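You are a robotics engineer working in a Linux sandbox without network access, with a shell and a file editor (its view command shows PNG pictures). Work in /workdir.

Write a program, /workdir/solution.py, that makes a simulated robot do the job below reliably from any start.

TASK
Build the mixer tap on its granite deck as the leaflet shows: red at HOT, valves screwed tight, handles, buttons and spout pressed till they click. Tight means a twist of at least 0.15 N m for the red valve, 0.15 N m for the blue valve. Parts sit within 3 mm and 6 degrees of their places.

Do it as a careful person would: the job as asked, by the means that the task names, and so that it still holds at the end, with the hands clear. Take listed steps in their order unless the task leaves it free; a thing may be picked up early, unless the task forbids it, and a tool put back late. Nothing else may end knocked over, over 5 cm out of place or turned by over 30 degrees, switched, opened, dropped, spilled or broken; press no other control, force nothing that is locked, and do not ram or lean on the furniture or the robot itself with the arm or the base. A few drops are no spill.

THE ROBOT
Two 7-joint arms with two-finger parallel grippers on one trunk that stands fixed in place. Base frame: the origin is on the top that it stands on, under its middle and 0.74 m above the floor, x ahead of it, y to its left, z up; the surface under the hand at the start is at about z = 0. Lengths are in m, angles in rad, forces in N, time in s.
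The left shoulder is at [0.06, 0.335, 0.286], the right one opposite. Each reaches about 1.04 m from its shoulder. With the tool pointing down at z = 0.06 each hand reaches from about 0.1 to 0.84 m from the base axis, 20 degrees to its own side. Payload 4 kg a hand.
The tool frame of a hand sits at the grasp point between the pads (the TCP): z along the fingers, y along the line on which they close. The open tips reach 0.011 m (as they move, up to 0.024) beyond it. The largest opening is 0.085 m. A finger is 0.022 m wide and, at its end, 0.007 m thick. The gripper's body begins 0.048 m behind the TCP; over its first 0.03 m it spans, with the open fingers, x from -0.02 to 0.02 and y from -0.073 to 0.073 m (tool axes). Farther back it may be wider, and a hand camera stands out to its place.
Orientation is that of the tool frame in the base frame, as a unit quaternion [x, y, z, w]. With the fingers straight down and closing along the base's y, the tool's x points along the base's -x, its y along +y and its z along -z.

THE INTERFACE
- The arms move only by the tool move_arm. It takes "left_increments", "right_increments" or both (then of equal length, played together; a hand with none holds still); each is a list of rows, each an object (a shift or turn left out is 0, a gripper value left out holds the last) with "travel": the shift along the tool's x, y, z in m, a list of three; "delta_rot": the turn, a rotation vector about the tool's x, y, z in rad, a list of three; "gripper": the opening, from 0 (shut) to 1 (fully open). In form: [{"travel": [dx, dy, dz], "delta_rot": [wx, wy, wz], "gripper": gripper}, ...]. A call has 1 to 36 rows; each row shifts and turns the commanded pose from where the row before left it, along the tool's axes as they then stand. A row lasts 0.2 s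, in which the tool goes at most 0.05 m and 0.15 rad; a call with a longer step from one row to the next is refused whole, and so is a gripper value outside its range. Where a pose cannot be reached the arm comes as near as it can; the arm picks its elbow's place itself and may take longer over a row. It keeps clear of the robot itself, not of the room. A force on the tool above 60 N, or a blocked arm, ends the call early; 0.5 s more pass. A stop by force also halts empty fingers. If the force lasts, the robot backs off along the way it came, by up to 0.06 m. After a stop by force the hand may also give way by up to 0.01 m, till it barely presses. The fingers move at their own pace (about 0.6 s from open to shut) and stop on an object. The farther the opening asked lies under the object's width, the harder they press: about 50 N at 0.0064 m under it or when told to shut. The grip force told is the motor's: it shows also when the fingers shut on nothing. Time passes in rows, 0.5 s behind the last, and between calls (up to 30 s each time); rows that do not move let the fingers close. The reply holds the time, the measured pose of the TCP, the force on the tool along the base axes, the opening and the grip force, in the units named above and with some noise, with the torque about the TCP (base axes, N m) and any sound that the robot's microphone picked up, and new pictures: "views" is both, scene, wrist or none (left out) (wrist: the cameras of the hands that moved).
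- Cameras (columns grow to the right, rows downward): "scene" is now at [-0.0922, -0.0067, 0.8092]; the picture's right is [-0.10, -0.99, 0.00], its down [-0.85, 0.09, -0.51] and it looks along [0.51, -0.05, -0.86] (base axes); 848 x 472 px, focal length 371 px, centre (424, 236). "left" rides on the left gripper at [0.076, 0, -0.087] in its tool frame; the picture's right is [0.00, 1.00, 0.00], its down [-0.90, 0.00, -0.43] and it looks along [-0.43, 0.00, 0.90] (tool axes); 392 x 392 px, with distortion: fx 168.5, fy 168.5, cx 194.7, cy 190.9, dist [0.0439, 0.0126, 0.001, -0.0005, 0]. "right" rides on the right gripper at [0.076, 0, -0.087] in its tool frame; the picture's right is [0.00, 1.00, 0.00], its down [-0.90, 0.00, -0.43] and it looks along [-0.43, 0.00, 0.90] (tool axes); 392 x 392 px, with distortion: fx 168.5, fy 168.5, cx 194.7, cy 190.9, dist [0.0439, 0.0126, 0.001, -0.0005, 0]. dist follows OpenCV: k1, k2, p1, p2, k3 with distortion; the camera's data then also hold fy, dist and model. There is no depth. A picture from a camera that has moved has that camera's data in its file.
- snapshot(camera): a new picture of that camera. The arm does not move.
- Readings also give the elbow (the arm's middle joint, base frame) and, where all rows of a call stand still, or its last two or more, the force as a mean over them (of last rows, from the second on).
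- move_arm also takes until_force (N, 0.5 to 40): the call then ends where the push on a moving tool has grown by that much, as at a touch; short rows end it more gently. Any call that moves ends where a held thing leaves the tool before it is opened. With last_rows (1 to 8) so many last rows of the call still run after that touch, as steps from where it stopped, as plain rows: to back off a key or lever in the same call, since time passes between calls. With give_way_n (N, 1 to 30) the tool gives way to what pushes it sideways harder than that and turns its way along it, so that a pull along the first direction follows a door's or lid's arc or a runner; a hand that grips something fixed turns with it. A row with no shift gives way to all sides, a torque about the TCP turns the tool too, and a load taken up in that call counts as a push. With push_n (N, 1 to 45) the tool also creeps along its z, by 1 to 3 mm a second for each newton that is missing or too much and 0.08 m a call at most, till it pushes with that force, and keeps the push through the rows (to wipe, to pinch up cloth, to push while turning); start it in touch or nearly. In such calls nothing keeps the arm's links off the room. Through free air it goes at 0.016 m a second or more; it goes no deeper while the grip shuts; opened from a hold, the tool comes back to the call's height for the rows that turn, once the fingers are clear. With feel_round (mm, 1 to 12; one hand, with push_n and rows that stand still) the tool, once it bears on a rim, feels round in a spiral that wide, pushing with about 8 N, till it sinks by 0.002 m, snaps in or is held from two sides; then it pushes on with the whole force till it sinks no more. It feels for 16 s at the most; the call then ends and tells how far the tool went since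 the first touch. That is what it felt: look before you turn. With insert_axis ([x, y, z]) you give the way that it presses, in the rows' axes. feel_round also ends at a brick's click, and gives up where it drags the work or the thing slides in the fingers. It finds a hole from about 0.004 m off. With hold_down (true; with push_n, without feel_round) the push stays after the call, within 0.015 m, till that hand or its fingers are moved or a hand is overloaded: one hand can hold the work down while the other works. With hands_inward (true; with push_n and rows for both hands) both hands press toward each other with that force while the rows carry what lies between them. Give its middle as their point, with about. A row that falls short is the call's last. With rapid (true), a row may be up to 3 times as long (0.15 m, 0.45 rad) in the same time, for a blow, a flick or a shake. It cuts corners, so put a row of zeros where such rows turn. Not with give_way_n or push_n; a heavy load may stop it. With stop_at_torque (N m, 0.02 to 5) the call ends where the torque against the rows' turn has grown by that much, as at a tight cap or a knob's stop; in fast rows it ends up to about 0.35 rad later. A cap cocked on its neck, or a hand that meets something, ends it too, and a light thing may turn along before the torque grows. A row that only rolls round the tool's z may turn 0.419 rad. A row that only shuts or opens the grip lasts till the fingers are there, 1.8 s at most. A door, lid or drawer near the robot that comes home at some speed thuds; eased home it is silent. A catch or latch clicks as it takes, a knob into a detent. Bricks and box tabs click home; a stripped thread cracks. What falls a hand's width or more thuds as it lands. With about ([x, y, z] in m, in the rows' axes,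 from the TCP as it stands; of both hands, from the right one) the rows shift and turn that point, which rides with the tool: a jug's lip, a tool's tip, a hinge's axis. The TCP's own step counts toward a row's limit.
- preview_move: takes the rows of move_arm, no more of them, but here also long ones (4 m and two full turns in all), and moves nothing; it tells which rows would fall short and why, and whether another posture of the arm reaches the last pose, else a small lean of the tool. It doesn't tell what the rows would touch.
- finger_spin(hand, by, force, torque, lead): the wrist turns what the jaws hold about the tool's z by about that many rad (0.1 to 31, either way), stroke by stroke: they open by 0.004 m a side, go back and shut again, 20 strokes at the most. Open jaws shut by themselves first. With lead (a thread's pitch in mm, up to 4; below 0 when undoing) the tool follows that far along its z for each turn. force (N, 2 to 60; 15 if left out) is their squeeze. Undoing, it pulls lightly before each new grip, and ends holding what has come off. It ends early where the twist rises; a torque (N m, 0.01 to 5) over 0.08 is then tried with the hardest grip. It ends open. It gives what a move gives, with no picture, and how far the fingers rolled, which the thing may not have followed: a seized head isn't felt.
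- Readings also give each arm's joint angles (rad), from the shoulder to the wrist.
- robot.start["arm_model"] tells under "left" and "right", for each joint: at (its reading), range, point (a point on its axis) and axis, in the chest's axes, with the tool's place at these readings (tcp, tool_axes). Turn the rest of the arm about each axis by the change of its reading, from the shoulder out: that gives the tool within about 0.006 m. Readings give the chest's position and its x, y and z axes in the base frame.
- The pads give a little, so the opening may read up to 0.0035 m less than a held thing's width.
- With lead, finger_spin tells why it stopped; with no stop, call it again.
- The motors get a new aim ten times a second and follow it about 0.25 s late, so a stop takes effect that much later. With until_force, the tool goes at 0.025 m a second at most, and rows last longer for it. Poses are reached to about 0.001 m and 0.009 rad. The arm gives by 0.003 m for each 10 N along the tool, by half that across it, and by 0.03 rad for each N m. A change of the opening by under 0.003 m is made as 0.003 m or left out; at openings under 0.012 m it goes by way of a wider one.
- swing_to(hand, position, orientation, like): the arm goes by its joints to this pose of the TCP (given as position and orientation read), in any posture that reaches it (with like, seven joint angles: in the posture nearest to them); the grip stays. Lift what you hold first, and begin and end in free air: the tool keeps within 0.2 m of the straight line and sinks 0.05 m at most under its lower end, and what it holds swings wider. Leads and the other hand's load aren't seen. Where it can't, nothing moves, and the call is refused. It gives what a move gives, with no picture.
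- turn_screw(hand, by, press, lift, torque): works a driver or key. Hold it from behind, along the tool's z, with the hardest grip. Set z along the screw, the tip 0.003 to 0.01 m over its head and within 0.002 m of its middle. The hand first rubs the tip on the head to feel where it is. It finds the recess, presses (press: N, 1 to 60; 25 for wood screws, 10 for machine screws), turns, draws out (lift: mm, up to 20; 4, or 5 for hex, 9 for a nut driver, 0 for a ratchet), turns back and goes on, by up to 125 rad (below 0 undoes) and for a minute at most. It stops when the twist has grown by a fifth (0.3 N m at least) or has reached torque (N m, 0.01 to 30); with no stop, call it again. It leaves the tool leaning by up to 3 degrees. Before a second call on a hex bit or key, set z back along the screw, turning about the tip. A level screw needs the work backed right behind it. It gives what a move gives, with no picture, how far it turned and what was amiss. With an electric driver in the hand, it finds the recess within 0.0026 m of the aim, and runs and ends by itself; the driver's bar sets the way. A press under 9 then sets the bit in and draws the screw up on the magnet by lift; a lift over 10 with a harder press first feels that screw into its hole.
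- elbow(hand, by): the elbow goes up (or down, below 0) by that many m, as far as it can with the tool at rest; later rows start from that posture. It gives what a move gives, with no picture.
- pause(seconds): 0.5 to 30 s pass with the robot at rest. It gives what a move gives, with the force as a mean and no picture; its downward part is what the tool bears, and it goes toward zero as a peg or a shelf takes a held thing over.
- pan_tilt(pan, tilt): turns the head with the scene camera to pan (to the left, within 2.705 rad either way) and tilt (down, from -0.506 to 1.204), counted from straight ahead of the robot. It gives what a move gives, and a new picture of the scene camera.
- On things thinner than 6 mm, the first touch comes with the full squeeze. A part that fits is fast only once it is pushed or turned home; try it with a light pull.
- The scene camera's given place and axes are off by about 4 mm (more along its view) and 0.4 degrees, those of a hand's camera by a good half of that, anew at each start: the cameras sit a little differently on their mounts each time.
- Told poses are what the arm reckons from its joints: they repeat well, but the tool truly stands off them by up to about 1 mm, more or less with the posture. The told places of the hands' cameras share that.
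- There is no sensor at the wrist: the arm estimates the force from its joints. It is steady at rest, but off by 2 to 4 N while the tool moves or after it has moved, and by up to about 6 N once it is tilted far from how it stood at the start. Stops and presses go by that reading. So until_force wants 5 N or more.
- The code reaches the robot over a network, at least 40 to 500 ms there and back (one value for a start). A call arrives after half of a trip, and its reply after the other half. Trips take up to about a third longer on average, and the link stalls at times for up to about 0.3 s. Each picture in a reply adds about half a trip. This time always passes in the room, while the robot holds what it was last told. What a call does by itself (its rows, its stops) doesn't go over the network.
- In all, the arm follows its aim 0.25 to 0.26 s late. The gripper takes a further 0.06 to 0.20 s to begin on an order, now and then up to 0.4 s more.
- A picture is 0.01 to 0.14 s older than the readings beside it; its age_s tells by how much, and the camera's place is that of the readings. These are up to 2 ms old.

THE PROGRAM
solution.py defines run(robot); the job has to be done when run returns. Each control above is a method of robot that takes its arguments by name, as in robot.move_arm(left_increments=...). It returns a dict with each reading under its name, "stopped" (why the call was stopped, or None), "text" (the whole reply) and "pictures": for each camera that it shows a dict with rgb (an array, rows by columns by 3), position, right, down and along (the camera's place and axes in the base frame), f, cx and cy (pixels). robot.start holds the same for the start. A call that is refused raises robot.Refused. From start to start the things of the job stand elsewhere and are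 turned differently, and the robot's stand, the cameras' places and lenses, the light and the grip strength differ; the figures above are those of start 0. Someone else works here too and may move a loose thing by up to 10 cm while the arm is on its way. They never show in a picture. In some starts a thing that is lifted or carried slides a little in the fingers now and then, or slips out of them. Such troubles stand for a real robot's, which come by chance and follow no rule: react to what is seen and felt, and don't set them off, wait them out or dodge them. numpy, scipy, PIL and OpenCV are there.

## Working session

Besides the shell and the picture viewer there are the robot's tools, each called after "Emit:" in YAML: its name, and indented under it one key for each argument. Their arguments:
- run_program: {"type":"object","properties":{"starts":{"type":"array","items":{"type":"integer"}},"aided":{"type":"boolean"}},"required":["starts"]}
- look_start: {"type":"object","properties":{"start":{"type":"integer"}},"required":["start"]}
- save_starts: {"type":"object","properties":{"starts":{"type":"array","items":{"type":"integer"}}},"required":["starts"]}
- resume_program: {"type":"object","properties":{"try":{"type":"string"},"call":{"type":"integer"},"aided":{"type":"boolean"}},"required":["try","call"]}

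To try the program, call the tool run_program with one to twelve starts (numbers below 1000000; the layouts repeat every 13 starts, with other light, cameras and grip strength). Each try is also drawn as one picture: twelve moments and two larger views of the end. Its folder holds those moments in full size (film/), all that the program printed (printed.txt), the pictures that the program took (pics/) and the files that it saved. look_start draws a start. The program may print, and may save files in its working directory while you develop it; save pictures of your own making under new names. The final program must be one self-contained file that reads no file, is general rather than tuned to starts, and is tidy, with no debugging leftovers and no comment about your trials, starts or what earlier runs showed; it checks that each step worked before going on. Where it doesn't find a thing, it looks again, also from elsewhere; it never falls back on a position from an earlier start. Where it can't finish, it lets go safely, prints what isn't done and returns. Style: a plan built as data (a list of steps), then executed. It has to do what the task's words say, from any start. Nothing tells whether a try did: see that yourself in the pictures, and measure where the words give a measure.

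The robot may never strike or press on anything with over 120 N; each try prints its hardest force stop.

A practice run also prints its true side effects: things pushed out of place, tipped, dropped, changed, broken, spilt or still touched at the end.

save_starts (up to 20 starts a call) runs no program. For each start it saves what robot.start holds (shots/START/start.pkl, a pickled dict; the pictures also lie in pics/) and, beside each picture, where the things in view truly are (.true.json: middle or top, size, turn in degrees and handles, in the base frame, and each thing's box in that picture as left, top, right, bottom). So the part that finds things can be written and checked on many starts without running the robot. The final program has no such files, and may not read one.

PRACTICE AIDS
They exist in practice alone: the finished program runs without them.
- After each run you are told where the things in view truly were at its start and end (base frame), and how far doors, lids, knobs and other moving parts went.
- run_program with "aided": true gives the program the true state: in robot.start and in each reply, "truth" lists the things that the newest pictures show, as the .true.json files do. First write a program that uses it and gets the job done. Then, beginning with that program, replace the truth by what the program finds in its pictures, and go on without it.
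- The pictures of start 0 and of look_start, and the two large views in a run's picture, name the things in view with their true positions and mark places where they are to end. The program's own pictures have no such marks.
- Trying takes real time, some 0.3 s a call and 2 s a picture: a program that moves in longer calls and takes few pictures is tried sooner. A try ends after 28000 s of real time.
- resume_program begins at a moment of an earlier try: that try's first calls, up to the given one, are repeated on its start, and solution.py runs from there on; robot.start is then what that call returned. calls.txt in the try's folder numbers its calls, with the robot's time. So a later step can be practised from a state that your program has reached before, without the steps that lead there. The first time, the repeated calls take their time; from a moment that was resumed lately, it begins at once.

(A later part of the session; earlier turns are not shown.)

```bash
cd /workdir; ls; ls dev; wc -l dev/c*.py; cat dev/mk.sh dev/final.sh
```

```text
dev
pics
runs
shots
solution.py
start0
state
v
bak4
bak5
bak6
bak7
base.py
c1_vision.py
c1b_scene.py
c2_parts.py
c2b_stray.py
c3_hand.py
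c4_job.py
c4_job_old.py
c9_run.py
cal0.py
cases.pkl
crop.py
crop2.py
decks.pkl
e1.py
e2.py
e3.py
e4.py
e5.py
final.sh
geo.py
geo2.py
geo3.py
heads.pkl
lib.py
mk.sh
mkcases.py
mkstud.py
notes.py
odd.py
off.py
old_stray.py
p1.py
p2.py
p3.py
p4.py
rec.sh
show.py
spy.py
st1.py
stud.pkl
stud_res.pkl
sub.py
t_57.py
t_57b.py
t_59.py
t_arm.py
t_bm.py
t_c.py
t_c2.py
t_c5.py
t_cal.py
t_dk.py
t_dk2.py
t_dk3.py
t_find.py
t_fs.py
t_fs2.py
t_ls.py
t_m.py
t_ns.py
t_nut.py
t_ov.py
t_pf.py
t_rg.py
t_rg2.py
t_rt.py
t_scene.py
t_so.py
t_sp2.py
t_sp3.py
t_spout.py
t_st.py
t_st2.py
t_stray.py
t_stray2.py
t_top.py
t_w.py
t_watch.py
t_watch2.py
t_watch3.py
tr.sh
x1.py
x2.py
x3.py
x4.py
x5.py
x6.py
x7.py
x7s.py
   497 dev/c1_vision.py
    66 dev/c1b_scene.py
   192 dev/c2_parts.py
   235 dev/c2b_stray.py
   227 dev/c3_hand.py
   867 dev/c4_job.py
   405 dev/c4_job_old.py
   107 dev/c9_run.py
    69 dev/cal0.py
    17 dev/crop.py
    16 dev/crop2.py
  2698 total
#!/bin/bash
# mk.sh until
cd /workdir; cat dev/c1_vision.py dev/c2_parts.py dev/c1b_scene.py dev/c2b_stray.py dev/c3_hand.py dev/c4_job.py dev/spy.py dev/c9_run.py $2 > solution.py; echo "UNTIL = ${1:-16}" >> solution.py; python3 -c "import solution"
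#!/bin/bash
# builds the clean solution.py
cd /workdir; cat dev/c1_vision.py dev/c2_parts.py dev/c1b_scene.py dev/c2b_stray.py dev/c3_hand.py dev/c4_job.py | grep -v '^ *note(' > solution.py; python3 -c "import solution"
```

```bash
cd /workdir; cat dev/c4_job.py | head -520
```

```text
# ----------------------------------------------------------------------------------------------
# The plan, in the leaflet's order. Heights are those of a part's foot over the granite.
# ----------------------------------------------------------------------------------------------

@dataclass(eq=False)
class Step:
    kind: Kind
    socket: str
    entry: float  # where it meets what it goes on or into
    caught: float  # under which it can only be on its way there
    seat: float  # where it ends
    finish: str = "lay"
    proud: float = 0.0  # how far over its seat it stands before it is screwed or pressed home
    forces: tuple = ()  # with which it is pressed home while it is still held

    def __str__(self):
        return f"{self.kind.name} ({self.socket})"

    def frame(self, deck, height, turn=0.0):
        return deck @ upright((0, SOCKETS[self.socket], height), turn)


PLAN = [
    Step(PLATE, "middle", 0.05, 0.021, 0.0, "bed"),
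    Step(RED_VALVE, "hot", 0.027, 0.0245, 0.015, "screw", 0.007),
    Step(BLUE_VALVE, "cold", 0.027, 0.0245, 0.015, "screw", 0.007),
    Step(ROSETTE, "hot", 0.071, 0.022, 0.01),
    Step(ROSETTE, "cold", 0.071, 0.022, 0.01),
    Step(SHROUD, "hot", 0.071, 0.034, 0.02),
    Step(SHROUD, "cold", 0.071, 0.034, 0.02),
    Step(SLEEVE, "hot", 0.071, 0.063, 0.05),
    Step(SLEEVE, "cold", 0.071, 0.063, 0.05),
    Step(HANDLE, "hot", 0.071, 0.058, 0.05, "click", 0.0015, (26,)),
    Step(HANDLE, "cold", 0.071, 0.058, 0.05, "click", 0.0015, (26,)),
    Step(RED_BUTTON, "hot", 0.084, 0.081, 0.077, "click", 0.0015, (26,)),
    Step(BLUE_BUTTON, "cold", 0.084, 0.081, 0.077, "click", 0.0015, (26,)),
    Step(COLLAR, "middle", 0.05, 0.018, 0.01),
    Step(BUSH, "middle", 0.05, 0.045, 0.04),
    Step(SPOUT, "middle", 0.05, 0.042, 0.031, "click", 0.002, (26, 33, 40, 50)),
]

LAST_STEP = PLAN[-1]
THREAD_PITCH = 0.00175
TIGHT = 0.5  # N m
STROKE = 4 * np.pi / 3
HOVER = 0.01
ROOMY, SNUG = 0.016, 0.012  # by how much the fingers open wider than a part
GRIP_LEANS = (0, 0.08, -0.08, 0.16, -0.16, 0.25, -0.25, 0.35, -0.35)
REGRIP_LEANS = np.linspace(-0.75, 1.1, 16)
SWAYS = sorted(grid(pose((-0.0015, 0, 0)), 0.006, 0.0015, 0.0015).reshape(-1, 3), key=lambda sway: norm(sway * (1, 2, 0)))
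SLIPS = sorted(grid(pose(), 0.0016, 0.0024, 0.0008).reshape(-1, 3), key=norm)[1:]
TRIES = 10
SURVEY_HALF = (0.19, 0.14)
SURVEY_SPOTS = ((0.09, -0.03), (-0.02, 0.04), (-0.07, -0.04))
DECK_COLUMNS = ([(x, y, 0, 0.026) for x in np.linspace(-0.06, 0.06, 4) for y in np.linspace(-0.12, 0.12, 7)]
                + [(0, y, OUTER_RIM if y else MIDDLE_RIM, 0.0145) for y in SOCKETS.values()])
LEAFLET_COLUMNS = [(x, y, top, 0.028) for x, top in ((-0.215, 0.05), (-0.24, 0.12), (-0.28, 0.2), (-0.32, 0.27))
                   for y in np.linspace(-0.33, 0.24, 17)]  # it leans back, behind the row of mats and deck


class Setback(Exception):
    """Something went otherwise than planned; the step may be tried again."""


class Stuck(Exception):
    """The job can't go on."""


@dataclass
class Load:
    """A part in the fingers."""
    part: Part
    held: np.ndarray  # its frame in the tool frame
    width: float


def first(results):
    return next(filter(None, results), None)


def swung(held, foot):
    """The spout's frame in the tool frame once it has swung and slid in the fingers, so that its foot is at `foot`."""
    x, y, z = foot
    pads = carry(inverse(held), (0, 0, 0.012))[2]
    return held @ pose((0, 0, z + pads), (y / pads, -x / pads, 0)) @ pose((0, 0, -pads))


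def span(kind, grasp):
    """How wide a part is between the fingers, with the tool at `grasp` on it."""
    endwise = min(abs(grasp[2, 1]), 1)
    if endwise < 0.2 or kind is SPOUT:
        return kind.width
    return kind.height * endwise + 2 * kind.bulk[0][3] * np.sqrt(1 - endwise ** 2)


def grip_points(part):
    """Where, and with which heading, a fallen part can be gripped, and whether that is by its waist."""
    kind, frame = part.kind, part.frame
    if kind is SPOUT:
        line = carry(frame, kind.marks.points)
        sites = [(carry(frame, BODIES[kind].waist * UP), frame[:3, 2])] + list(zip(line, np.gradient(line, axis=0)))[14::6]
        for index, (point, (x, y, _)) in enumerate(sites):
            yield from ((point, np.arctan2(y, x) + turn, index == 0) for turn in (0, np.pi))
        return
    yaws = list(top_heading(frame) + np.arange(12) * np.pi / 6)
    if abs(frame[2, 2]) > 0.9:
        yaws += [yaw_of(frame) + yaw for yaw in kind.grip_yaws]
    for yaw in yaws:
        x, y, endwise = abs(heading(yaw + np.pi / 2) @ frame[:3, :3])
        if endwise >= 0.2:
            yield part.middle, yaw, False
        elif kind is not HANDLE or abs(x - y) < 0.35:
            yield carry(frame, BODIES[kind].waist * UP), yaw, True


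def fallen_grips(part, floor):
    """Grips on a fallen part that lies on the level `floor`, and how the hand can turn it with them.

    Held by its waist it can be stood up or laid down; held anyhow it can be moved as it lies (a tilt of None).
    Gives their cost, the tool's pose on the part, and the part's frame as it is set down over the origin.
    """
    kind, body, axis = part.kind, BODIES[part.kind], part.frame[:3, 2]
    choices = [(tilt, 0) for tilt in (0, body.lying)] + [(None, aside) for aside in (0, -0.005, 0.005)]
    for (point, yaw, by_waist), lean, (tilt, aside) in itertools.product(grip_points(part), REGRIP_LEANS, choices):
        x, y, endwise = abs(heading(yaw + np.pi / 2) @ part.frame[:3, :3])
        fit = by_waist or tilt is None
        tool = tool_down(point + aside * heading(yaw), yaw) @ pose(turn=(0, lean, 0))
        pitch = np.arctan2(np.cross(UP, axis) @ tool[:3, 1], axis[2])
        landing_lean = lean if tilt is None else lean + np.copysign(tilt, pitch) - pitch
        if not (fit and REGRIP_LEANS[0] <= landing_lean <= REGRIP_LEANS[-1]) or tilt and axis[2] > -0.4:
            continue
        turned = tool_down((0, 0, 0), 0) @ pose(turn=(0, landing_lean, 0))
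        landed = turned @ inverse(tool) @ part.frame
        lowest, tips = body.lowest(landed), 0.008 * tool[:3, 2]
        for up, room, slant in ((UP, tool[2, 3] - floor - 0.0015, lean),
                                (tool[:3, :3] @ turned[2, :3], 0.001 - lowest, landing_lean)):
            tips += max(0.011 * abs(np.sin(slant)) - tips @ up - room, 0) * up
        shallow = max(0.004 + tips[2] - 0.011 * abs(np.sin(lean)), 0)
        still_to_do = 0 if tilt == 0 else 4 if tilt else 8 + 100 * abs(aside) + 4 * endwise * np.hypot(x, y)
        cost = still_to_do + 600 * shallow + lean ** 2 + landing_lean ** 2 * (8 if kind is HANDLE and tilt == 0 else 1)
        grasp = inverse(part.frame) @ shifted(tool, tips)
        if span(kind, grasp) + SNUG < FULL_WIDTH:
            yield (cost, grasp @ pose((0, 0, -tip_depth(span(kind, grasp)))),
                   shifted(landed, -np.append(carry(landed, kind.middle)[:2], lowest)))


class Job:
    def __init__(self, robot):
        self.robot = robot
        self.hands = [Hand(robot, side) for side in ("left", "right")]
        self.hand = self.load = self.deck = self.speckle = self.mats = self.facing = None
        self.first_view = self.first_columns = None  # the bench as it was at the start
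        self.loose, self.done, self.stands = [], [], []
        self.trails = {step.kind: [] for step in PLAN}  # where a part of each kind was last known to be, latest first
        self.thwarted = []  # poses of the tool on the way to which the hand has met something unseen

    # ---- The room

    def head_view(self, pan=0.0):
        self.use(None)
        picture = self.robot.pan_tilt(pan=pan, tilt=0.95)["pictures"]["scene"]
        return View(picture, camera_frame(picture))

    def overview(self):
        for pan in (0.0, -0.3, 0.3):
            view = self.head_view(pan)
            deck = find_deck(view)
            mats = None if deck is None else find_mats(view, deck)
            if mats:
                return view, deck, mats
        raise Setback("the deck and the mats are not in sight")

    def known(self):
        return self.loose + [Part(step.kind, step.frame(self.deck, step.seat)) for step in self.done]

    def columns(self, but=None):
        """All that a hand has to keep clear of."""
        cold, hot = (mat[:3, 3] for mat in self.mats)
        row = upright((cold + hot) / 2, np.arctan2(*(cold - hot)[:2] * (-1, 1)))
        return np.vstack([carry_columns(self.deck, DECK_COLUMNS), carry_columns(row, LEAFLET_COLUMNS)]
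                         + self.stands + [part.columns for part in self.known() if part is not but])

    def around(self, step, but=None):
        """The columns that stand up round a socket."""
        columns = self.columns(but)
        apart = norm(columns[:, :2] - step.frame(self.deck, 0)[:2, 3], axis=1)
        return columns[(apart > 0.01) & (columns[:, 2] > self.deck[2, 3] + 0.012)]

    def outline(self, width=FULL_WIDTH, kind=None, held=None):
        if self.load:
            width, kind, held = self.hand.width, self.load.part.kind, self.load.held
        if kind is None:
            return hand_outline(width)
        load = carry_columns(held, np.vstack([kind.feet, kind.bulk]))
        load[:, 2] += load[:, 3] * np.sin(tilt_of(held))
        return np.vstack([hand_outline(width), load])

    # ---- Moving about

    def use(self, hand):
        """Work with one hand, the other parked. A hand's camera is calibrated when it is first needed."""
        if self.hand not in (None, hand):
            self.hand.park()
        self.hand = hand
        if hand and not hand.calibrated:
            self.learn_deck()

    def hand_for(self, *frames):
        def strain(hand):
            spans = [norm(frame[:2, 3] - hand.shoulder[:2]) for frame in frames]
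            return max(max(spans) - 0.62, 0.3 - min(spans), 0) + 0.05 * (hand is not self.hand)
        return min(self.hands, key=strain)

    def approach(self, goal, but=None, width=None, **options):
        """Go to a pose: briskly as long as there is room to spare, and the rest of the way by touch."""
        hand, outline, columns = self.hand, self.outline(width or self.hand.width), self.columns(but)
        roomy = lifted_clear(goal, outline, columns, 0.006)
        way = hand.route(roomy, outline, columns, low=bool(self.load))
        if roomy[2, 3] > goal[2, 3]:
            if hand.move(*way, width=width) and not hand.move(goal, step=0.005, until_force=12):
                self.give_up_on(goal)
            way = []
        hand.move(*way, width=width, **options)

    def give_up_on(self, tool):
        self.thwarted.append(tool)
        self.hand.rise(0.05)
        raise Setback("the hand met something on its way down")

    def look_from(self, *choices, width=None):
        """A view from the first of these poses that the arm can get to, raised where it has to be."""
        outline, columns = self.outline(), self.columns()
        for tool in choices:
            tool = lifted_clear(self.hand.in_reach(lifted_clear(tool, outline, columns)), outline, columns)
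            way = self.hand.route(tool, outline, columns)
            if abs(self.hand.roll(tool)) < ROLL_RANGE and self.hand.can_follow(way):
                view = self.hand.look(*way, width=width)
                if self.hand.reply["stopped"]:
                    self.give_up_on(tool)
                return view
        raise Setback("the arm can't get to where it has to look from")

    def look_down(self, spot, yaw, z=0.2):
        """A view with the camera over a spot, headed as nearly along `yaw` as the arm allows."""
        yaws = yaw + np.array([0, np.pi, 0.6, -0.6, 1.2, -1.2, 1.8, -1.8])
        return self.look_from(*(tool_down((*(spot + CAMERA_BEHIND * heading(turned))[:2], z), turned) for turned in yaws),
                              width=None if self.load else FULL_WIDTH)

    # ---- The deck

    def learn_deck(self):
        hand = self.hand
        views = []
        for y, z, yaw, tilt in ((0.04, 0.2, 0, (0, 0)), (0.09, 0.08, 0, (0, 0)), (-0.09, 0.08, 0, (0, 0)),
                                (0, 0.08, -0.5, (0, 0)), (0, 0.08, 0.5, (0, 0)), (0, 0.08, 1.5, (0, 0)),
                                (0, 0.095, 0.5, (0.3, 0)), (0, 0.095, 0, (-0.3, 0)), (0, 0.095, 0, (0, 0.3)),
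                                (0, 0.095, 0, (0, -0.3))):
            tools = [self.deck @ tool_down((0, y * hand.sign, z), hand.sign * (side + yaw)) @ pose(turn=(*tilt, 0))
                     for side in (np.pi / 2, -np.pi / 2)]
            views.append(self.look_from(*tools, width=FULL_WIDTH))
        found = calibrate(views, hand.mount, self.deck)
        if found is None:
            self.deck = raised_to(self.overview()[1], self.deck[2, 3])
            raise Setback("the views of the granite don't agree")
        hand.mount, deck = found
        if self.speckle is None:
            fit, speckle = map_deck([view.with_mount(hand.mount) for view in views], deck)
            note("deck", show(fit.frame), round(fit.support, 2))
            if fit.support < 0.35:
                raise Setback("the deck's sockets are not seen")
            self.deck, self.speckle = fit.frame, speckle
        hand.calibrated = True

    def sight_deck(self, view):
        """Set the deck where a view shows it. Tells how far that is from where it was thought to be."""
        for within in (0.006, 0.03):
            seen = register(view, self.deck, self.speckle, within)
            if seen is not None:
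                note("deck", show(inverse(self.deck) @ seen))
                before, self.deck = self.deck, raised_to(seen, self.deck[2, 3])
                return norm(carry(before, (0, 0.1, 0)) - carry(self.deck, (0, 0.1, 0)))
        return None

    def seek_deck(self):
        hand = self.hand
        for _ in range(2):
            if self.sight_deck(self.look_down(self.deck[:3, 3], yaw_of(hand.aim), 0.24)) is not None:
                return
            self.deck = raised_to(self.overview()[1], self.deck[2, 3])
            self.use(hand)
        raise Setback("the deck is not found")

    # ---- Finding the parts

    def missing(self):
        kinds = [step.kind for step in PLAN if step not in self.done]
        for part in self.loose:
            kinds.remove(part.kind)
        return kinds

    def lose(self, part, frame):
        self.loose = [other for other in self.loose if other is not part]
        middle = carry(frame, part.kind.middle)
        self.trails[part.kind] = [middle] + [point for point in self.trails[part.kind][:1] if norm((point - middle)[:2]) > 0.04]

    def survey(self, area, z=0.2):
        self.use(self.hand_for(area, self.deck))
        outward = np.copysign(1, carry(inverse(self.deck), area[:3, 3])[1])
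        return [self.look_down(carry(area, (x, y * outward, 0)), yaw_of(area) + outward * np.pi / 2, z)
                for x, y in SURVEY_SPOTS]

    def prepare(self):
        for hand in self.hands:
            hand.park()
        self.first_view, deck, self.mats = self.overview()
        if self.speckle is None:
            self.deck = deck
        self.loose = []
        guesses = [part for mat in self.mats for part in guess_parts(self.survey(mat), mat, SURVEY_HALF, self.missing())]
        self.loose = choose_parts(guesses, self.missing(), [])
        self.stands = [(*part.frame[:2, 3], 0.031, 0.02) for part in self.loose if part.kind is SPOUT]
        self.first_columns = self.columns()
        note("found", [(p.kind.name, mm(p.frame[:2, 3]).round().tolist(), round(float(p.score), 2)) for p in self.loose], "missing", [k.name for k in self.missing()])

    def study(self, kind, spot, centred=False):
        """A part near a spot on the bench or the deck, from close views all round; None if there is none."""
        self.use(self.hand_for(pose(spot), self.deck))
        outline, columns, views = self.outline(), self.columns(), []
        height = 0.21 if kind is SPOUT else max(kind.height, 0.03) + 0.04
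        for yaws in self.hand.bearing(spot) + np.add.outer((-2.0, -0.7, 0.7, 2.0), (0, 0.4, -0.4)):
            tools = [lifted_clear(tool_down(spot - 0.02 * heading(yaw) + height * UP, yaw), outline, columns) for yaw in yaws]
            tools.sort(key=lambda tool: hidden(carry(tool, self.hand.mount[:3, 3]), spot + [0.03 * UP], columns)[0])
            with suppress(Setback):
                views.append(self.look_from(*tools, width=FULL_WIDTH).whole())
        stubs = carry(self.deck, [(0, y, z) for y in SOCKETS.values() for z in (0.012, 0.024, 0.036)])
        taken = np.vstack([stubs, *(part.middle for part in self.known())])
        if len(views) < 2:
            return None
        part = find_fallen_spout(views, spot) if kind is SPOUT else find_resting(views, spot, kind, taken)
        note("study", mm(spot), len(views), part and (round(part.score, 2), round(np.degrees(tilt_of(part.frame))), mm(part.middle), truth_note(self, kind, part.frame)))
        if part and not centred and part.score > 0.7 * BODIES[kind].clear and norm((part.middle - spot)[:2]) > 0.03:
            return self.study(kind, self.ground(part.middle), True)
        return part if part and part.score > BODIES[kind].clear else None

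    def search_area(self, kind, area):
        """A part that stands or lies in an area of the bench, or on the deck; None if there is none."""
        on_deck = area[2, 3] > MAT_TOP
        if kind is SPOUT:
            views = self.survey(area, 0.22 + area[2, 3])
            levels = [self.deck[2, 3] + LAST_STEP.seat + LAST_STEP.proud if on_deck else None]
            standing = first(choose_parts(guess_parts(views, area, SURVEY_HALF, [kind], levels), [kind], []))
            fallen = (self.study(kind, self.ground(spot)) for spot in brass_spots(views, area, np.add(SURVEY_HALF, 0.03)))
            return standing or first(fallen)
        views = self.survey(area)
        levels = np.add(self.deck[2, 3], (0, PLATE.height)) if on_deck else (None, MAT_TOP, 0.0)
        standing = choose_parts(guess_parts(views, area, SURVEY_HALF, [kind], levels), [kind], self.known())
        if kind is PLATE:
            return find_slanted_plate(views, area) or first(standing)
        if on_deck:
            spots = list(carry(self.deck, [(x, y, 0) for x in (-0.045, 0.045) for y in SOCKETS.values()]))
        else:
            spots = odd_spots(views, area, SURVEY_HALF, self.columns(), min(kind.width, 0.03))
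        spots = [self.ground(part.middle) for part in standing] + spots
        note("spots", mm(area[:3, 3]), [(mm(p.middle), round(p.score, 2)) for p in standing], [mm(p) for p in spots])
        return first(self.study(kind, spot) for spot in spots)

    def ground(self, point):
        """The point of the deck or the bench under a point."""
        over_deck = (abs(carry(inverse(self.deck), point)[:2]) < DECK_HALF).all()
        return np.append(point[:2], self.deck[2, 3] * over_deck)

    def likely_spots(self, kind):
        """Where a missing part was last, and then where the head sees something new."""
        trail = [self.ground(point) for point in self.trails[kind]]
        yield from trail
        spots = new_spots(self.first_view, self.head_view(), np.vstack([self.first_columns, self.columns()]))
        note("new", [mm(spot) for spot in spots])
        yield from sorted(spots, key=lambda spot: norm(spot - (trail or [0])[0]))[:4]

    def search(self, kind):
        """A part that is not where it was, looked for from where it was last outward."""
        if kind not in (PLATE, SPOUT) and (part := first(self.study(kind, spot) for spot in self.likely_spots(kind))):
            return part
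        beside_deck = [raised_to(self.deck @ upright((x, y, 0), np.pi / 2 * bool(x)), 0)
                       for x, y in ((0, -0.2), (0, 0.2), (-0.15, 0), (0.17, 0))]
        areas = self.mats + [self.deck] + beside_deck + [mat @ pose((0, y, 0)) for mat in self.mats for y in (-0.15, 0.15)]
        if self.trails[kind]:
            last = self.ground(self.trails[kind][0])
            areas.sort(key=lambda area: norm(area[:2, 3] - last[:2]))
            if not last[2]:
                areas.insert(0, upright(last, yaw_of(self.deck)))
        for area in areas + [area @ upright((0, 0, 0), 0.6) for area in areas[:5]]:
            with suppress(Setback):
                if part := self.search_area(kind, area):
                    return part
        raise Stuck(f"the {kind.name}: it is not found")

    def recover(self, kind):
        """Find a missing part. If it stands level, it is set on the level that it has to be on."""
        part = self.search(kind)
        part.refound = True
        if kind not in (PLATE, SPOUT) and tilt_of(part.frame) < LEVEL_WITHIN:
            level = min((0, MAT_TOP, kind.stored), key=lambda level: abs(level - part.frame[2, 3]))
            part.frame = upright(part.frame[:3, 3], yaw_of(part.frame))
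            if abs(level - part.frame[2, 3]) < 0.003:
                part.frame[2, 3] = level
        self.loose.append(part)

    def ready(self, part):
        """Whether a part can be taken straight to its place."""
        if part.kind in (PLATE, SPOUT):
            return part.kind is PLATE or tilt_of(part.frame) < LEVEL_WITHIN
        return tilt_of(part.frame) < LEVEL_WITHIN and part.frame[2, 3] < self.deck[2, 3] / 2

    def inspect(self, part, grasp):
        """Set a part's frame from close views, ending with the open fingers over it. Tells whether it is there."""
        kind, hand = part.kind, self.hand
        if kind is SPOUT:
            middle = carry(part.frame, (ARCH_RADIUS, 0, 0))
            views = [self.look_down(middle + side * 0.07 * part.frame[:3, 1], yaw_of(part.frame) - side * np.pi / 2,
                                    part.frame[2, 3] + 0.178).whole() for side in (-1, 1)]
            spread, reaches = SPOUT_SPREAD, (0.004, 0.002, 0.0012, 0.0008)
        else:
            views = [self.look_from(*(raised_to(part.frame @ grasp @ pose((x, y, 0)), 0.1 + part.frame[2, 3])
                                      for x, y in ((-0.06, 0.03), (-0.06, -0.03), (0, 0.05), (0, -0.05))))]
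            aslant = (0.002, 0.02, 0.02) if tilt_of(part.frame) > 0.001 else (0.0003, 0, 0)
            spread, reaches = (0.005, 0.005, *aslant, 0.05 if kind.marks else 0), (0.003, 0.002, 0.0012, 0.0008)
        fit = fit_edges(views, part.frame, kind.edges, spread, reaches)
        note("A", show(inverse(part.frame) @ fit.frame), round(fit.support, 2))
        plain = kind.plain * (0.6 if part.refound else 1)
        if fit.support < plain:
            return False
        part.frame = fit.frame
        hover = shifted(part.frame @ grasp, (kind.height - kind.tips + HOVER) * UP)
        self.approach(hover, part, kind.width + ROOMY, still=1, views="wrist")
        views.append(hand.view().whole())
        last = fit_edges(views[-1:], part.frame, kind.edges, np.minimum(spread, 0.002))
        fit = fit_edges(views, part.frame, kind.edges, np.minimum(spread, (0.002,) * 3 + (0.02,) * 3))
        note("B", show(inverse(part.frame) @ last.frame), round(last.support, 2), "AB", show(inverse(part.frame) @ fit.frame), round(fit.support, 2))
        part.frame = fit.frame
        return last.support > plain

    # ---- Choosing how to carry a part

    def misgiving(self, tool):
        return 3 * sum(norm(tool - tried) < 0.4 for tried in self.thwarted)

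    def transfers(self, part, step):
        """Ways to take a part to its place: their cost, the hand, the tool's pose on the part, the part's new frame."""
        kind = part.kind
        others, round_socket = self.columns(but=part), self.around(step, but=part)
        outline = hand_outline(kind.width + ROOMY)
        for hand, yaw, lean in itertools.product(self.hands, kind.grip_yaws, GRIP_LEANS):
            grasp = leaning((0, 0, kind.tips + 0.011 * abs(lean)), yaw, lean, kind.width)
            taking = hand.strain(part.frame @ grasp, outline, others, kind.height - kind.tips + HOVER)
            if taking == np.inf:
                continue
            turns = np.linspace(0, 2 * np.pi, kind.symmetry or 12, endpoint=False)
            placing, turn = min((hand.strain(step.frame(self.deck, step.seat, turn) @ grasp, outline, round_socket,
                                             step.entry - step.seat + HOVER) + 0.4 * np.cos(turn + yaw) ** 2, turn)
                                for turn in turns)
            cost = taking + placing + 4 * abs(lean) + self.misgiving(part.frame @ grasp)
            yield cost, hand, grasp, step.frame(self.deck, step.seat, turn)

    def landings(self, kind, landed, spots):
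        """Frames in which to set a part down that is turned like `landed`, each with its cost. The spout stands only in its socket."""
        yaws = np.arange(12) * np.pi / 6
        if kind is SPOUT and tilt_of(landed) < 0.3:
            return [(0, LAST_STEP.frame(self.deck, LAST_STEP.seat, yaw)) for yaw in yaws]
        size = max(np.hypot(x, y) + radius for x, y, _, radius in Part(kind, landed).columns)
        return [(60 * max(size + 0.025 - room, 0), upright(spot, yaw) @ landed) for spot, room in spots for yaw in yaws]

    def regrips(self, part, spots):
        """Ways to set a fallen part down upright, or else in the open, in the form of `transfers`."""
        kind, others = part.kind, self.columns(but=part)
        waist = BODIES[kind].waist * UP
        floor = max(BODIES[kind].lowest(part.frame), MAT_TOP * on_mat(carry(part.frame, waist), self.mats, 0.008))

        def strain(hand, tool, width):
            return hand.strain(tool, hand_outline(width + SNUG), others, 0.05)

        picks = [(cost + strain(hand, part.frame @ grasp, span(kind, grasp)) + self.misgiving(part.frame @ grasp), hand, grasp, landed)
                 for cost, grasp, landed in fallen_grips(part, floor) for hand in self.hands]
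        for cost, hand, grasp, landed in sorted((pick for pick in picks if pick[0] < np.inf), key=lambda pick: pick[0])[:24]:
            for cramped, frame in self.landings(kind, landed, spots):
                total = cost + cramped + strain(hand, frame @ grasp, span(kind, grasp))
                if total < np.inf and tilt_of(frame) > 0.3:
                    yaw = top_heading(frame) if frame[2, 2] > -0.9 else yaw_of(frame @ grasp)
                    total += min(sum(strain(hand, leaning(carry(frame, waist), yaw + turn, lean, kind.width), kind.width)
                                     for lean in (0.9, -0.65)) for turn in (0, np.pi))
                yield total + norm(frame[:3, 3] - part.middle), hand, grasp, frame

    def choose(self, part, ways):
        """The best of the ways to carry a part that the arm can follow."""
        def cost(way):
            return way[0] + 0.4 * (way[1] is not self.hand) + 1.0 * (not way[1].calibrated)

        columns = self.columns(but=part)
        for strain, hand, grasp, frame in sorted((way for way in ways if way[0] < np.inf), key=cost)[:40]:
            self.use(hand)
            taken, outline = part.frame @ grasp, self.outline(span(part.kind, grasp), part.kind, inverse(grasp))
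            there = hand.route(taken, self.outline(), columns)
            if hand.can_follow(there + hand.route(frame @ grasp, outline, columns, taken, low=True)):
                note("plan", hand.side, "cost", round(strain, 2), "lean", round(taken[2, 0], 2), round((frame @ grasp)[2, 0], 2), "to tilt", round(np.degrees(tilt_of(frame))), mm(frame[:3, 3]), "room", mm(clearance(taken, hand_outline(part.kind.width + ROOMY), columns)))
                return grasp, frame
        raise Setback(f"no hand can carry the {part.kind.name}")

    # ---- Handling

    def holds(self):
        return abs(self.hand.width - self.load.width) < 0.003

    def close_on(self, part, grasp):
        hand, goal = self.hand, part.frame @ grasp
        self.lose(part, part.frame)
        if hand.steer(shifted(goal, 0.004 * UP), step=0.005, until_force=10):
            hand.steer(goal)
        elif (hand.tool - goal)[2, 3] > 0.006:
```

```bash
cd /workdir; sed -n 520,870p dev/c4_job.py
```

```text
        elif (hand.tool - goal)[2, 3] > 0.006:
            self.give_up_on(goal)
        held = inverse(hand.tool) @ part.frame
        hand.grip(0)
        self.load = Load(part, shifted(held, (0, -carry(held, grasp[:3, 3])[1], 0)), hand.width)
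        if abs(hand.width - part.kind.width) > 0.005 if self.ready(part) else hand.width < 0.005:
            self.thwarted.append(goal)
            self.let_go()
            raise Setback("the fingers did not close on it as they should")

    def take(self, part, grasp):
        self.close_on(part, grasp)
        if part.refound and part.middle[2] < self.deck[2, 3]:
            self.draw_out(part)
        self.hand.rise(0.03)
        if not self.holds():
            raise Setback("it slipped in the fingers")

    def draw_out(self, part):
        """Draw a part sideways till none of it is under the deck, where it would catch as it is lifted."""
        points = np.vstack([part.kind.marks.points, (0, 0, 0)]) if part.kind is SPOUT else part.kind.feet[:, :3]
        points = carry(inverse(self.deck) @ part.frame, points)[:, :2]
        half = np.add(DECK_HALF, part.kind.bulk[0][3] + 0.008)
        if (abs(points) < half).all(1).any():
            ways = [(half[axis] - (sign * points[abs(points[:, 1 - axis]) < half[1 - axis], axis]).min()) * sign * self.deck[:3, axis]
                    for axis in (0, 1) for sign in (-1, 1)]
            self.hand.move(shifted(self.hand.aim, min(ways, key=norm) + 0.012 * UP), step=0.005, until_force=15)

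    def let_go(self, rise=0.05):
        hand, kind, held = self.hand, self.load.part.kind, self.load.held
        self.lose(self.load.part, hand.tool @ held)
        self.load = None
        hand.grip(max(hand.width, kind.width) + ROOMY)
        if kind is SPOUT:
            hand.move(hand.aim @ pose((0, 0, -0.08 * (abs(held[1, 1]) < 0.7))), step=0.015)
            hand.grip(FULL_WIDTH)
        hand.rise(max(kind.height - kind.tips + HOVER + 0.01, rise), still=1, views="wrist")

    def set_down(self, frame):
        """Stand the held part at a frame, by touch. Where it then rests is left to be seen."""
        hand, tool = self.hand, frame @ inverse(self.load.held)
        if hand.width > 0.003:
            with suppress(Setback):
                self.approach(shifted(tool, 0.03 * UP))
        if hand.width > 0.003:
            hand.steer(shifted(tool, -0.003 * UP), step=0.004, until_force=5)
        self.let_go()

    def put_back(self):
        self.set_down(self.load.part.frame)

    def turn_up(self, part):
        """Bring a fallen part a step nearer to standing in the open."""
        self.lose(part, part.frame)
        grasp, frame = self.choose(part, self.regrips(part, bare_spots(self.head_view(), self.mats)))
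        self.approach(shifted(part.frame @ grasp, 0.05 * UP), width=span(part.kind, grasp) + SNUG)
        self.take(part, grasp)
        if part.kind is not SPOUT or tilt_of(frame) > 0.3:
            return self.set_down(frame)
        turn = yaw_of(inverse(self.deck) @ frame)
        if not self.insert(LAST_STEP, turn):
            raise Setback("it slipped out of the fingers")
        self.let_go()
        self.loose.append(Part(SPOUT, LAST_STEP.frame(self.deck, LAST_STEP.seat + LAST_STEP.proud, turn) @ SPOUT_LEAN))

    def next_part(self, kind):
        """A part of a kind that is ready to be taken. All missing parts are found first, as they may be in the way."""
        for _ in range(6):
            for missing in sorted(self.missing(), key=lambda kind: -kind.height):
                self.recover(missing)
            part = max((part for part in self.loose if part.kind is kind),
                       key=lambda part: (not self.ready(part), carry(inverse(self.deck), part.middle)[0]))
            if self.ready(part):
                return part
            self.turn_up(part)
        raise Setback("it does not stay upright")

    def fetch(self, step):
        """Take a part for a step in hand. Tells how it is to be turned in its place."""
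        part = self.next_part(step.kind)
        if step.kind is SPOUT:
            for hand in self.hands:
                if not hand.calibrated:
                    self.use(hand)
        grasp, frame = self.choose(part, self.transfers(part, step))
        turn = yaw_of(inverse(self.deck) @ frame)
        if not self.inspect(part, grasp):
            self.lose(part, part.frame)
            raise Setback("it is not where it was")
        note("truth", truth_note(self, step.kind, part.frame))
        self.take(part, grasp)
        return turn

    # ---- Fitting

    def height(self):
        """That of the held part's foot over the granite."""
        return (self.hand.tool @ self.load.held)[2, 3] - self.deck[2, 3]

    def other_hand(self):
        return next(hand for hand in self.hands if hand is not self.hand)

    def watch_spigot(self, step):
        """Show the spout to the other hand's camera, which sees how it hangs in the fingers."""
        hand, other, load = self.hand, self.other_hand(), self.load
        shown = hand.in_reach(step.frame(self.deck, 0.16) @ inverse(load.held))
        self.approach(shown)
        for lean, aside in itertools.product((1.25, 1.05, 0.85), (0.45, 0.3, 0.15, 0.6, 0)):
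            yaw = other.sign * (np.pi / 2 - aside)
            watching = self.deck @ tool_down(0.13 * heading(yaw) + 0.115 * UP, yaw) @ pose(turn=(0, lean, 0))
            way = [other.in_reach(shifted(watching @ pose((0, 0, -0.05)), 0.1 * UP)), watching]
            if other.reaches(watching) and other.can_follow(way):
                break
        else:
            note("no watch")
            return
        view = other.look(*way, width=FULL_WIDTH)
        other.move(way[0])
        other.park()
        deck, frame = register(view, self.deck, self.speckle), hand.tool @ load.held
        foot = find_spigot(view if deck is None else view.moved(self.deck @ inverse(deck)), frame)
        note("watch", lean, aside, None if deck is None else show(inverse(self.deck) @ deck), None if foot is None else mm(carry(inverse(frame), foot)), truth_note(self, SPOUT, frame))
        if foot is not None:
            load.held = swung(load.held, carry(inverse(frame), foot) * (1, 0, 1))

    def hover(self, step, turn):
        """Bring the held part over its place, with the deck in sight. Tells whether it is still held."""
        hand, confirmed = self.hand, False
        for _ in range(4):
            self.approach(self.holding_at(step, step.entry + HOVER, turn), still=1, views="wrist")
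            if not self.holds():
                return False
            moved = 0 if confirmed else self.sight_deck(hand.view())
            if moved is None:
                self.seek_deck()
                confirmed = True
            elif moved < 0.004:
                return True
        raise Setback("the deck is not where it is looked for")

    def holding_at(self, step, height, turn):
        return step.frame(self.deck, height, turn) @ inverse(self.load.held)

    def lower(self, step, turn):
        """Lower the held part on its place until it touches. Tells whether it has gone in."""
        self.hand.steer(self.holding_at(step, step.entry + 0.002, turn), step=0.005)
        self.hand.steer(self.holding_at(step, step.entry + 0.001, turn))
        if step.kind is not PLATE or self.jiggle(step, turn):
            self.hand.steer(self.holding_at(step, step.seat - 0.004, turn), step=0.004, until_force=6)
        note("foot", mm(self.height()))
        return self.height() < step.caught

    def jiggle(self, step, turn):
        """Twist the plate to and fro as it comes down on the outer sockets. Tells whether it got that far."""
        self.hand.steer(self.holding_at(step, OUTER_RIM + 0.003, turn), step=0.004, until_force=6)
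        if self.height() > OUTER_RIM + 0.008:
            return False
        off = self.hand.aim[:3, 3] - self.hand.tool[:3, 3]
        return self.hand.move(*(shifted(self.holding_at(step, OUTER_RIM + 0.002 - 0.0002 * row, turn + 0.02 * np.sin(row * np.pi / 3)),
                                        off + 0.0005 * heading(0.45 * row)) for row in range(1, 37)))

    def feel_in(self, step, turn):
        """Feel for the way in. The plate and the spout would swing in the fingers if they rubbed, so they are dabbed on."""
        if step.kind not in (PLATE, SPOUT):
            self.hand.push(10, 3, feel_round=5)
            note("felt", mm(self.height()))
            return self.height() < step.caught
        held = self.load.held
        if step.kind is PLATE:
            guesses = [held @ pose(slip) for slip in SLIPS]
        else:
            guesses = [swung(held, (x, y, z) if abs(held[1, 1]) > 0.7 else (y, x, z)) for x, y, z in SWAYS]
        for guess in guesses:
            self.load.held = guess
            if self.lower(step, turn):
                note("felt", mm((inverse(held) @ guess)[:3, 3]))
                return True
        self.load.held = held
        return False

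    def insert(self, step, turn):
        """Bring the held part into its place. Tells whether it stayed in the fingers on the way."""
        for _ in range(3):
            if step.kind is SPOUT and self.ready(self.load.part) and self.hover(step, turn):
                self.watch_spigot(step)
            if not self.hover(step, turn):
                return False
            if self.lower(step, turn) or self.feel_in(step, turn):
                return self.holds()
            self.hand.rise(step.entry + HOVER - self.height())
        raise Setback("it does not go into its place")

    def press(self, step, force, along=0.0):
        """Press on a part in its place with the fingertips. Tells how far over its seat it then stands."""
        hand, kind = self.hand, step.kind
        opening, level = kind.shoulder
        turn = self.facing
        lean = -0.5 * np.cos(turn) if kind is SPOUT else 0

        def tips_at(height):
            tips = carry(step.frame(self.deck, height + level + 0.01 * abs(lean)), (0, along, 0))
            return leaning(tips, yaw_of(self.deck) + turn, lean, opening)

        near = tips_at(step.caught + 0.004 + 0.15 * abs(along))
        back = near @ pose((0, 0, -max(kind.height - level, step.entry - step.caught - level, 0) - HOVER))
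        self.approach(back, width=opening + 0.03 * (kind is SPOUT))
        hand.move(near, step=0.005, until_force=12)
        hand.grip(opening)
        hand.steer(tips_at(step.seat - 0.004), step=0.003, until_force=6)
        note("touched", mm((hand.tool - tips_at(0))[2, 3]))
        hand.bear(force)
        proud = (hand.tool - tips_at(step.seat))[2, 3]
        note("pressed", mm(proud))
        hand.move(near, width=opening + 0.03 * (kind is SPOUT))
        hand.move(back, step=0.015)
        return proud

    def seen_in_place(self, step):
        view = self.hand.view()
        self.sight_deck(view)
        spread = (0.0005, 0.0005, 0.002, 0, 0, 0.05 if step.kind.marks else 0)
        fit = fit_edges([view.whole()], step.frame(self.deck, step.seat + step.proud), step.kind.edges, spread)
        note("seen", round(fit.support, 2))
        return fit.support > 0.22

    def place(self, step):
        """Bring a part to its place and leave it there. Tells how far over its seat it stands."""
        turn = self.fetch(step)
        hand, hand.heard = self.hand, ""
        arrived = self.insert(step, turn)
        self.facing = yaw_of(hand.tool) - yaw_of(self.deck)
        if not arrived:
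            fell = hand.width < 0.003
            self.put_back()
            if fell and self.seen_in_place(step) and (proud := self.press(step, 8)) > -0.004:
                return proud
            raise Setback("it slipped out of the fingers")
        for force in step.forces:
            if "snap" not in hand.heard:
                hand.bear(force)
        proud = self.height() - step.seat
        note("proud", mm(proud))
        self.let_go(0)
        if not self.seen_in_place(step) or step.finish == "lay":
            proud = self.press(step, 8)
        if proud < -0.006:
            raise Setback("it is not in its place")
        return proud

    def lay(self, step, proud):
        for force in (14, 20, 26):
            if proud > 0.002:
                proud = self.press(step, force)
        if proud > 0.002:
            raise Setback("it does not lie down")

    def bed(self, step, proud):
        """See that the plate lies right down at both ends. Where it has wedged aslant, level it and lower it anew."""
        if proud < 0.002:
            return
        hot, cold = (self.press(step, 12, SOCKETS[end]) for end in ("hot", "cold"))
        if max(hot, cold) < 0.002:
            return
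        part = Part(PLATE, step.frame(self.deck, (hot + cold) / 2) @ pose(turn=((cold - hot) / (2 * SOCKETS["cold"]), 0, 0)))
        grasp, _ = self.choose(part, self.transfers(part, step))
        self.approach(shifted(part.frame @ grasp, 0.05 * UP), width=PLATE.width + ROOMY)
        self.close_on(part, grasp)
        self.hand.steer(self.holding_at(step, max(hot, cold), 0), step=0.002, until_force=20)
        if self.jiggle(step, 0):
            self.hand.steer(self.holding_at(step, -0.004, 0), step=0.004, until_force=6)
        self.facing = yaw_of(self.hand.tool) - yaw_of(self.deck)
        self.let_go(0)
        raise Setback("it does not lie down")

    def click(self, step, _):
        for force in (34, 40, 50):
            if "snap" not in self.hand.heard:
                self.press(step, force)
        if "snap" not in self.hand.heard:
            raise Setback("it does not click")

    def screw(self, step, _):
        kind = step.kind
        opening, above = kind.width + ROOMY, kind.height - kind.tips + HOVER

        def stroke_start(hand, turned):
            height = max(step.seat + step.proud - THREAD_PITCH * turned / (2 * np.pi), step.seat)
            tcp = step.frame(self.deck, height + kind.tips + tip_depth(kind.width))[:3, 3]
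            return tool_down(tcp, hand.bearing(tcp) + STROKE / 2)

        self.use(min(self.hands, key=lambda hand: (not hand.reaches(stroke_start(hand, 0)), hand is not self.hand)))
        hand, turned = self.hand, 0.0
        over = hand.in_reach(shifted(stroke_start(hand, 0), above * UP))
        self.approach(over, width=opening)
        for _ in range(12):
            start = stroke_start(hand, turned)
            hand.move(*hand.route(start, self.outline(opening), self.around(step)), step=0.015)
            hand.steer(start)
            reply = hand.control("finger_spin", by=STROKE, force=15, torque=TIGHT, lead=THREAD_PITCH * 1000)
            turned += reply["fingers rolled"]
            hand.grip(opening)
            if reply["stopped"]:
                break
        note("turned", round(turned, 1))
        hand.rise(above)
        self.facing = hand.bearing(hand.tool[:3, 3]) - yaw_of(self.deck)
        if "torque" not in (reply["stopped"] or ""):
            raise Setback("it does not come tight")
        if turned * THREAD_PITCH / (2 * np.pi) < step.proud - 0.001 and self.press(step, 8) > 0.002:
            raise Setback("it is tight before it is home")

    # ---- Seeing it through

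    def persist(self, aim, action, *arguments):
        """Try an action until it works, each time with empty hands."""
        for _ in range(TRIES):
            try:
                if self.load:
                    self.put_back()
                return action(*arguments)
            except (Setback, self.robot.Refused, ValueError) as setback:
                note("SETBACK", setback if isinstance(setback, Setback) else "Error " + traceback.format_exc())
                trouble = setback
        raise Stuck(f"{aim}: {trouble}")

    def carry_out(self, step):
        self.thwarted = []
        proud = self.persist(step, self.place, step)
        self.persist(step, getattr(self, step.finish), step, proud)
        self.done.append(step)

    def withdraw(self):
        with suppress(Stuck):
            self.persist("taking the hands away", self.use, None)


def run(robot):
    job = Job(robot)
    try:
        job.persist("finding the deck and the parts", job.prepare)
        for step in PLAN:
            job.carry_out(step)
        print("The tap is built.")
    except Stuck as trouble:
        print(f"Stopped at {trouble}.")
        print("Not done:", ", ".join(str(step) for step in PLAN if step not in job.done))
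    finally:
        job.withdraw()
```

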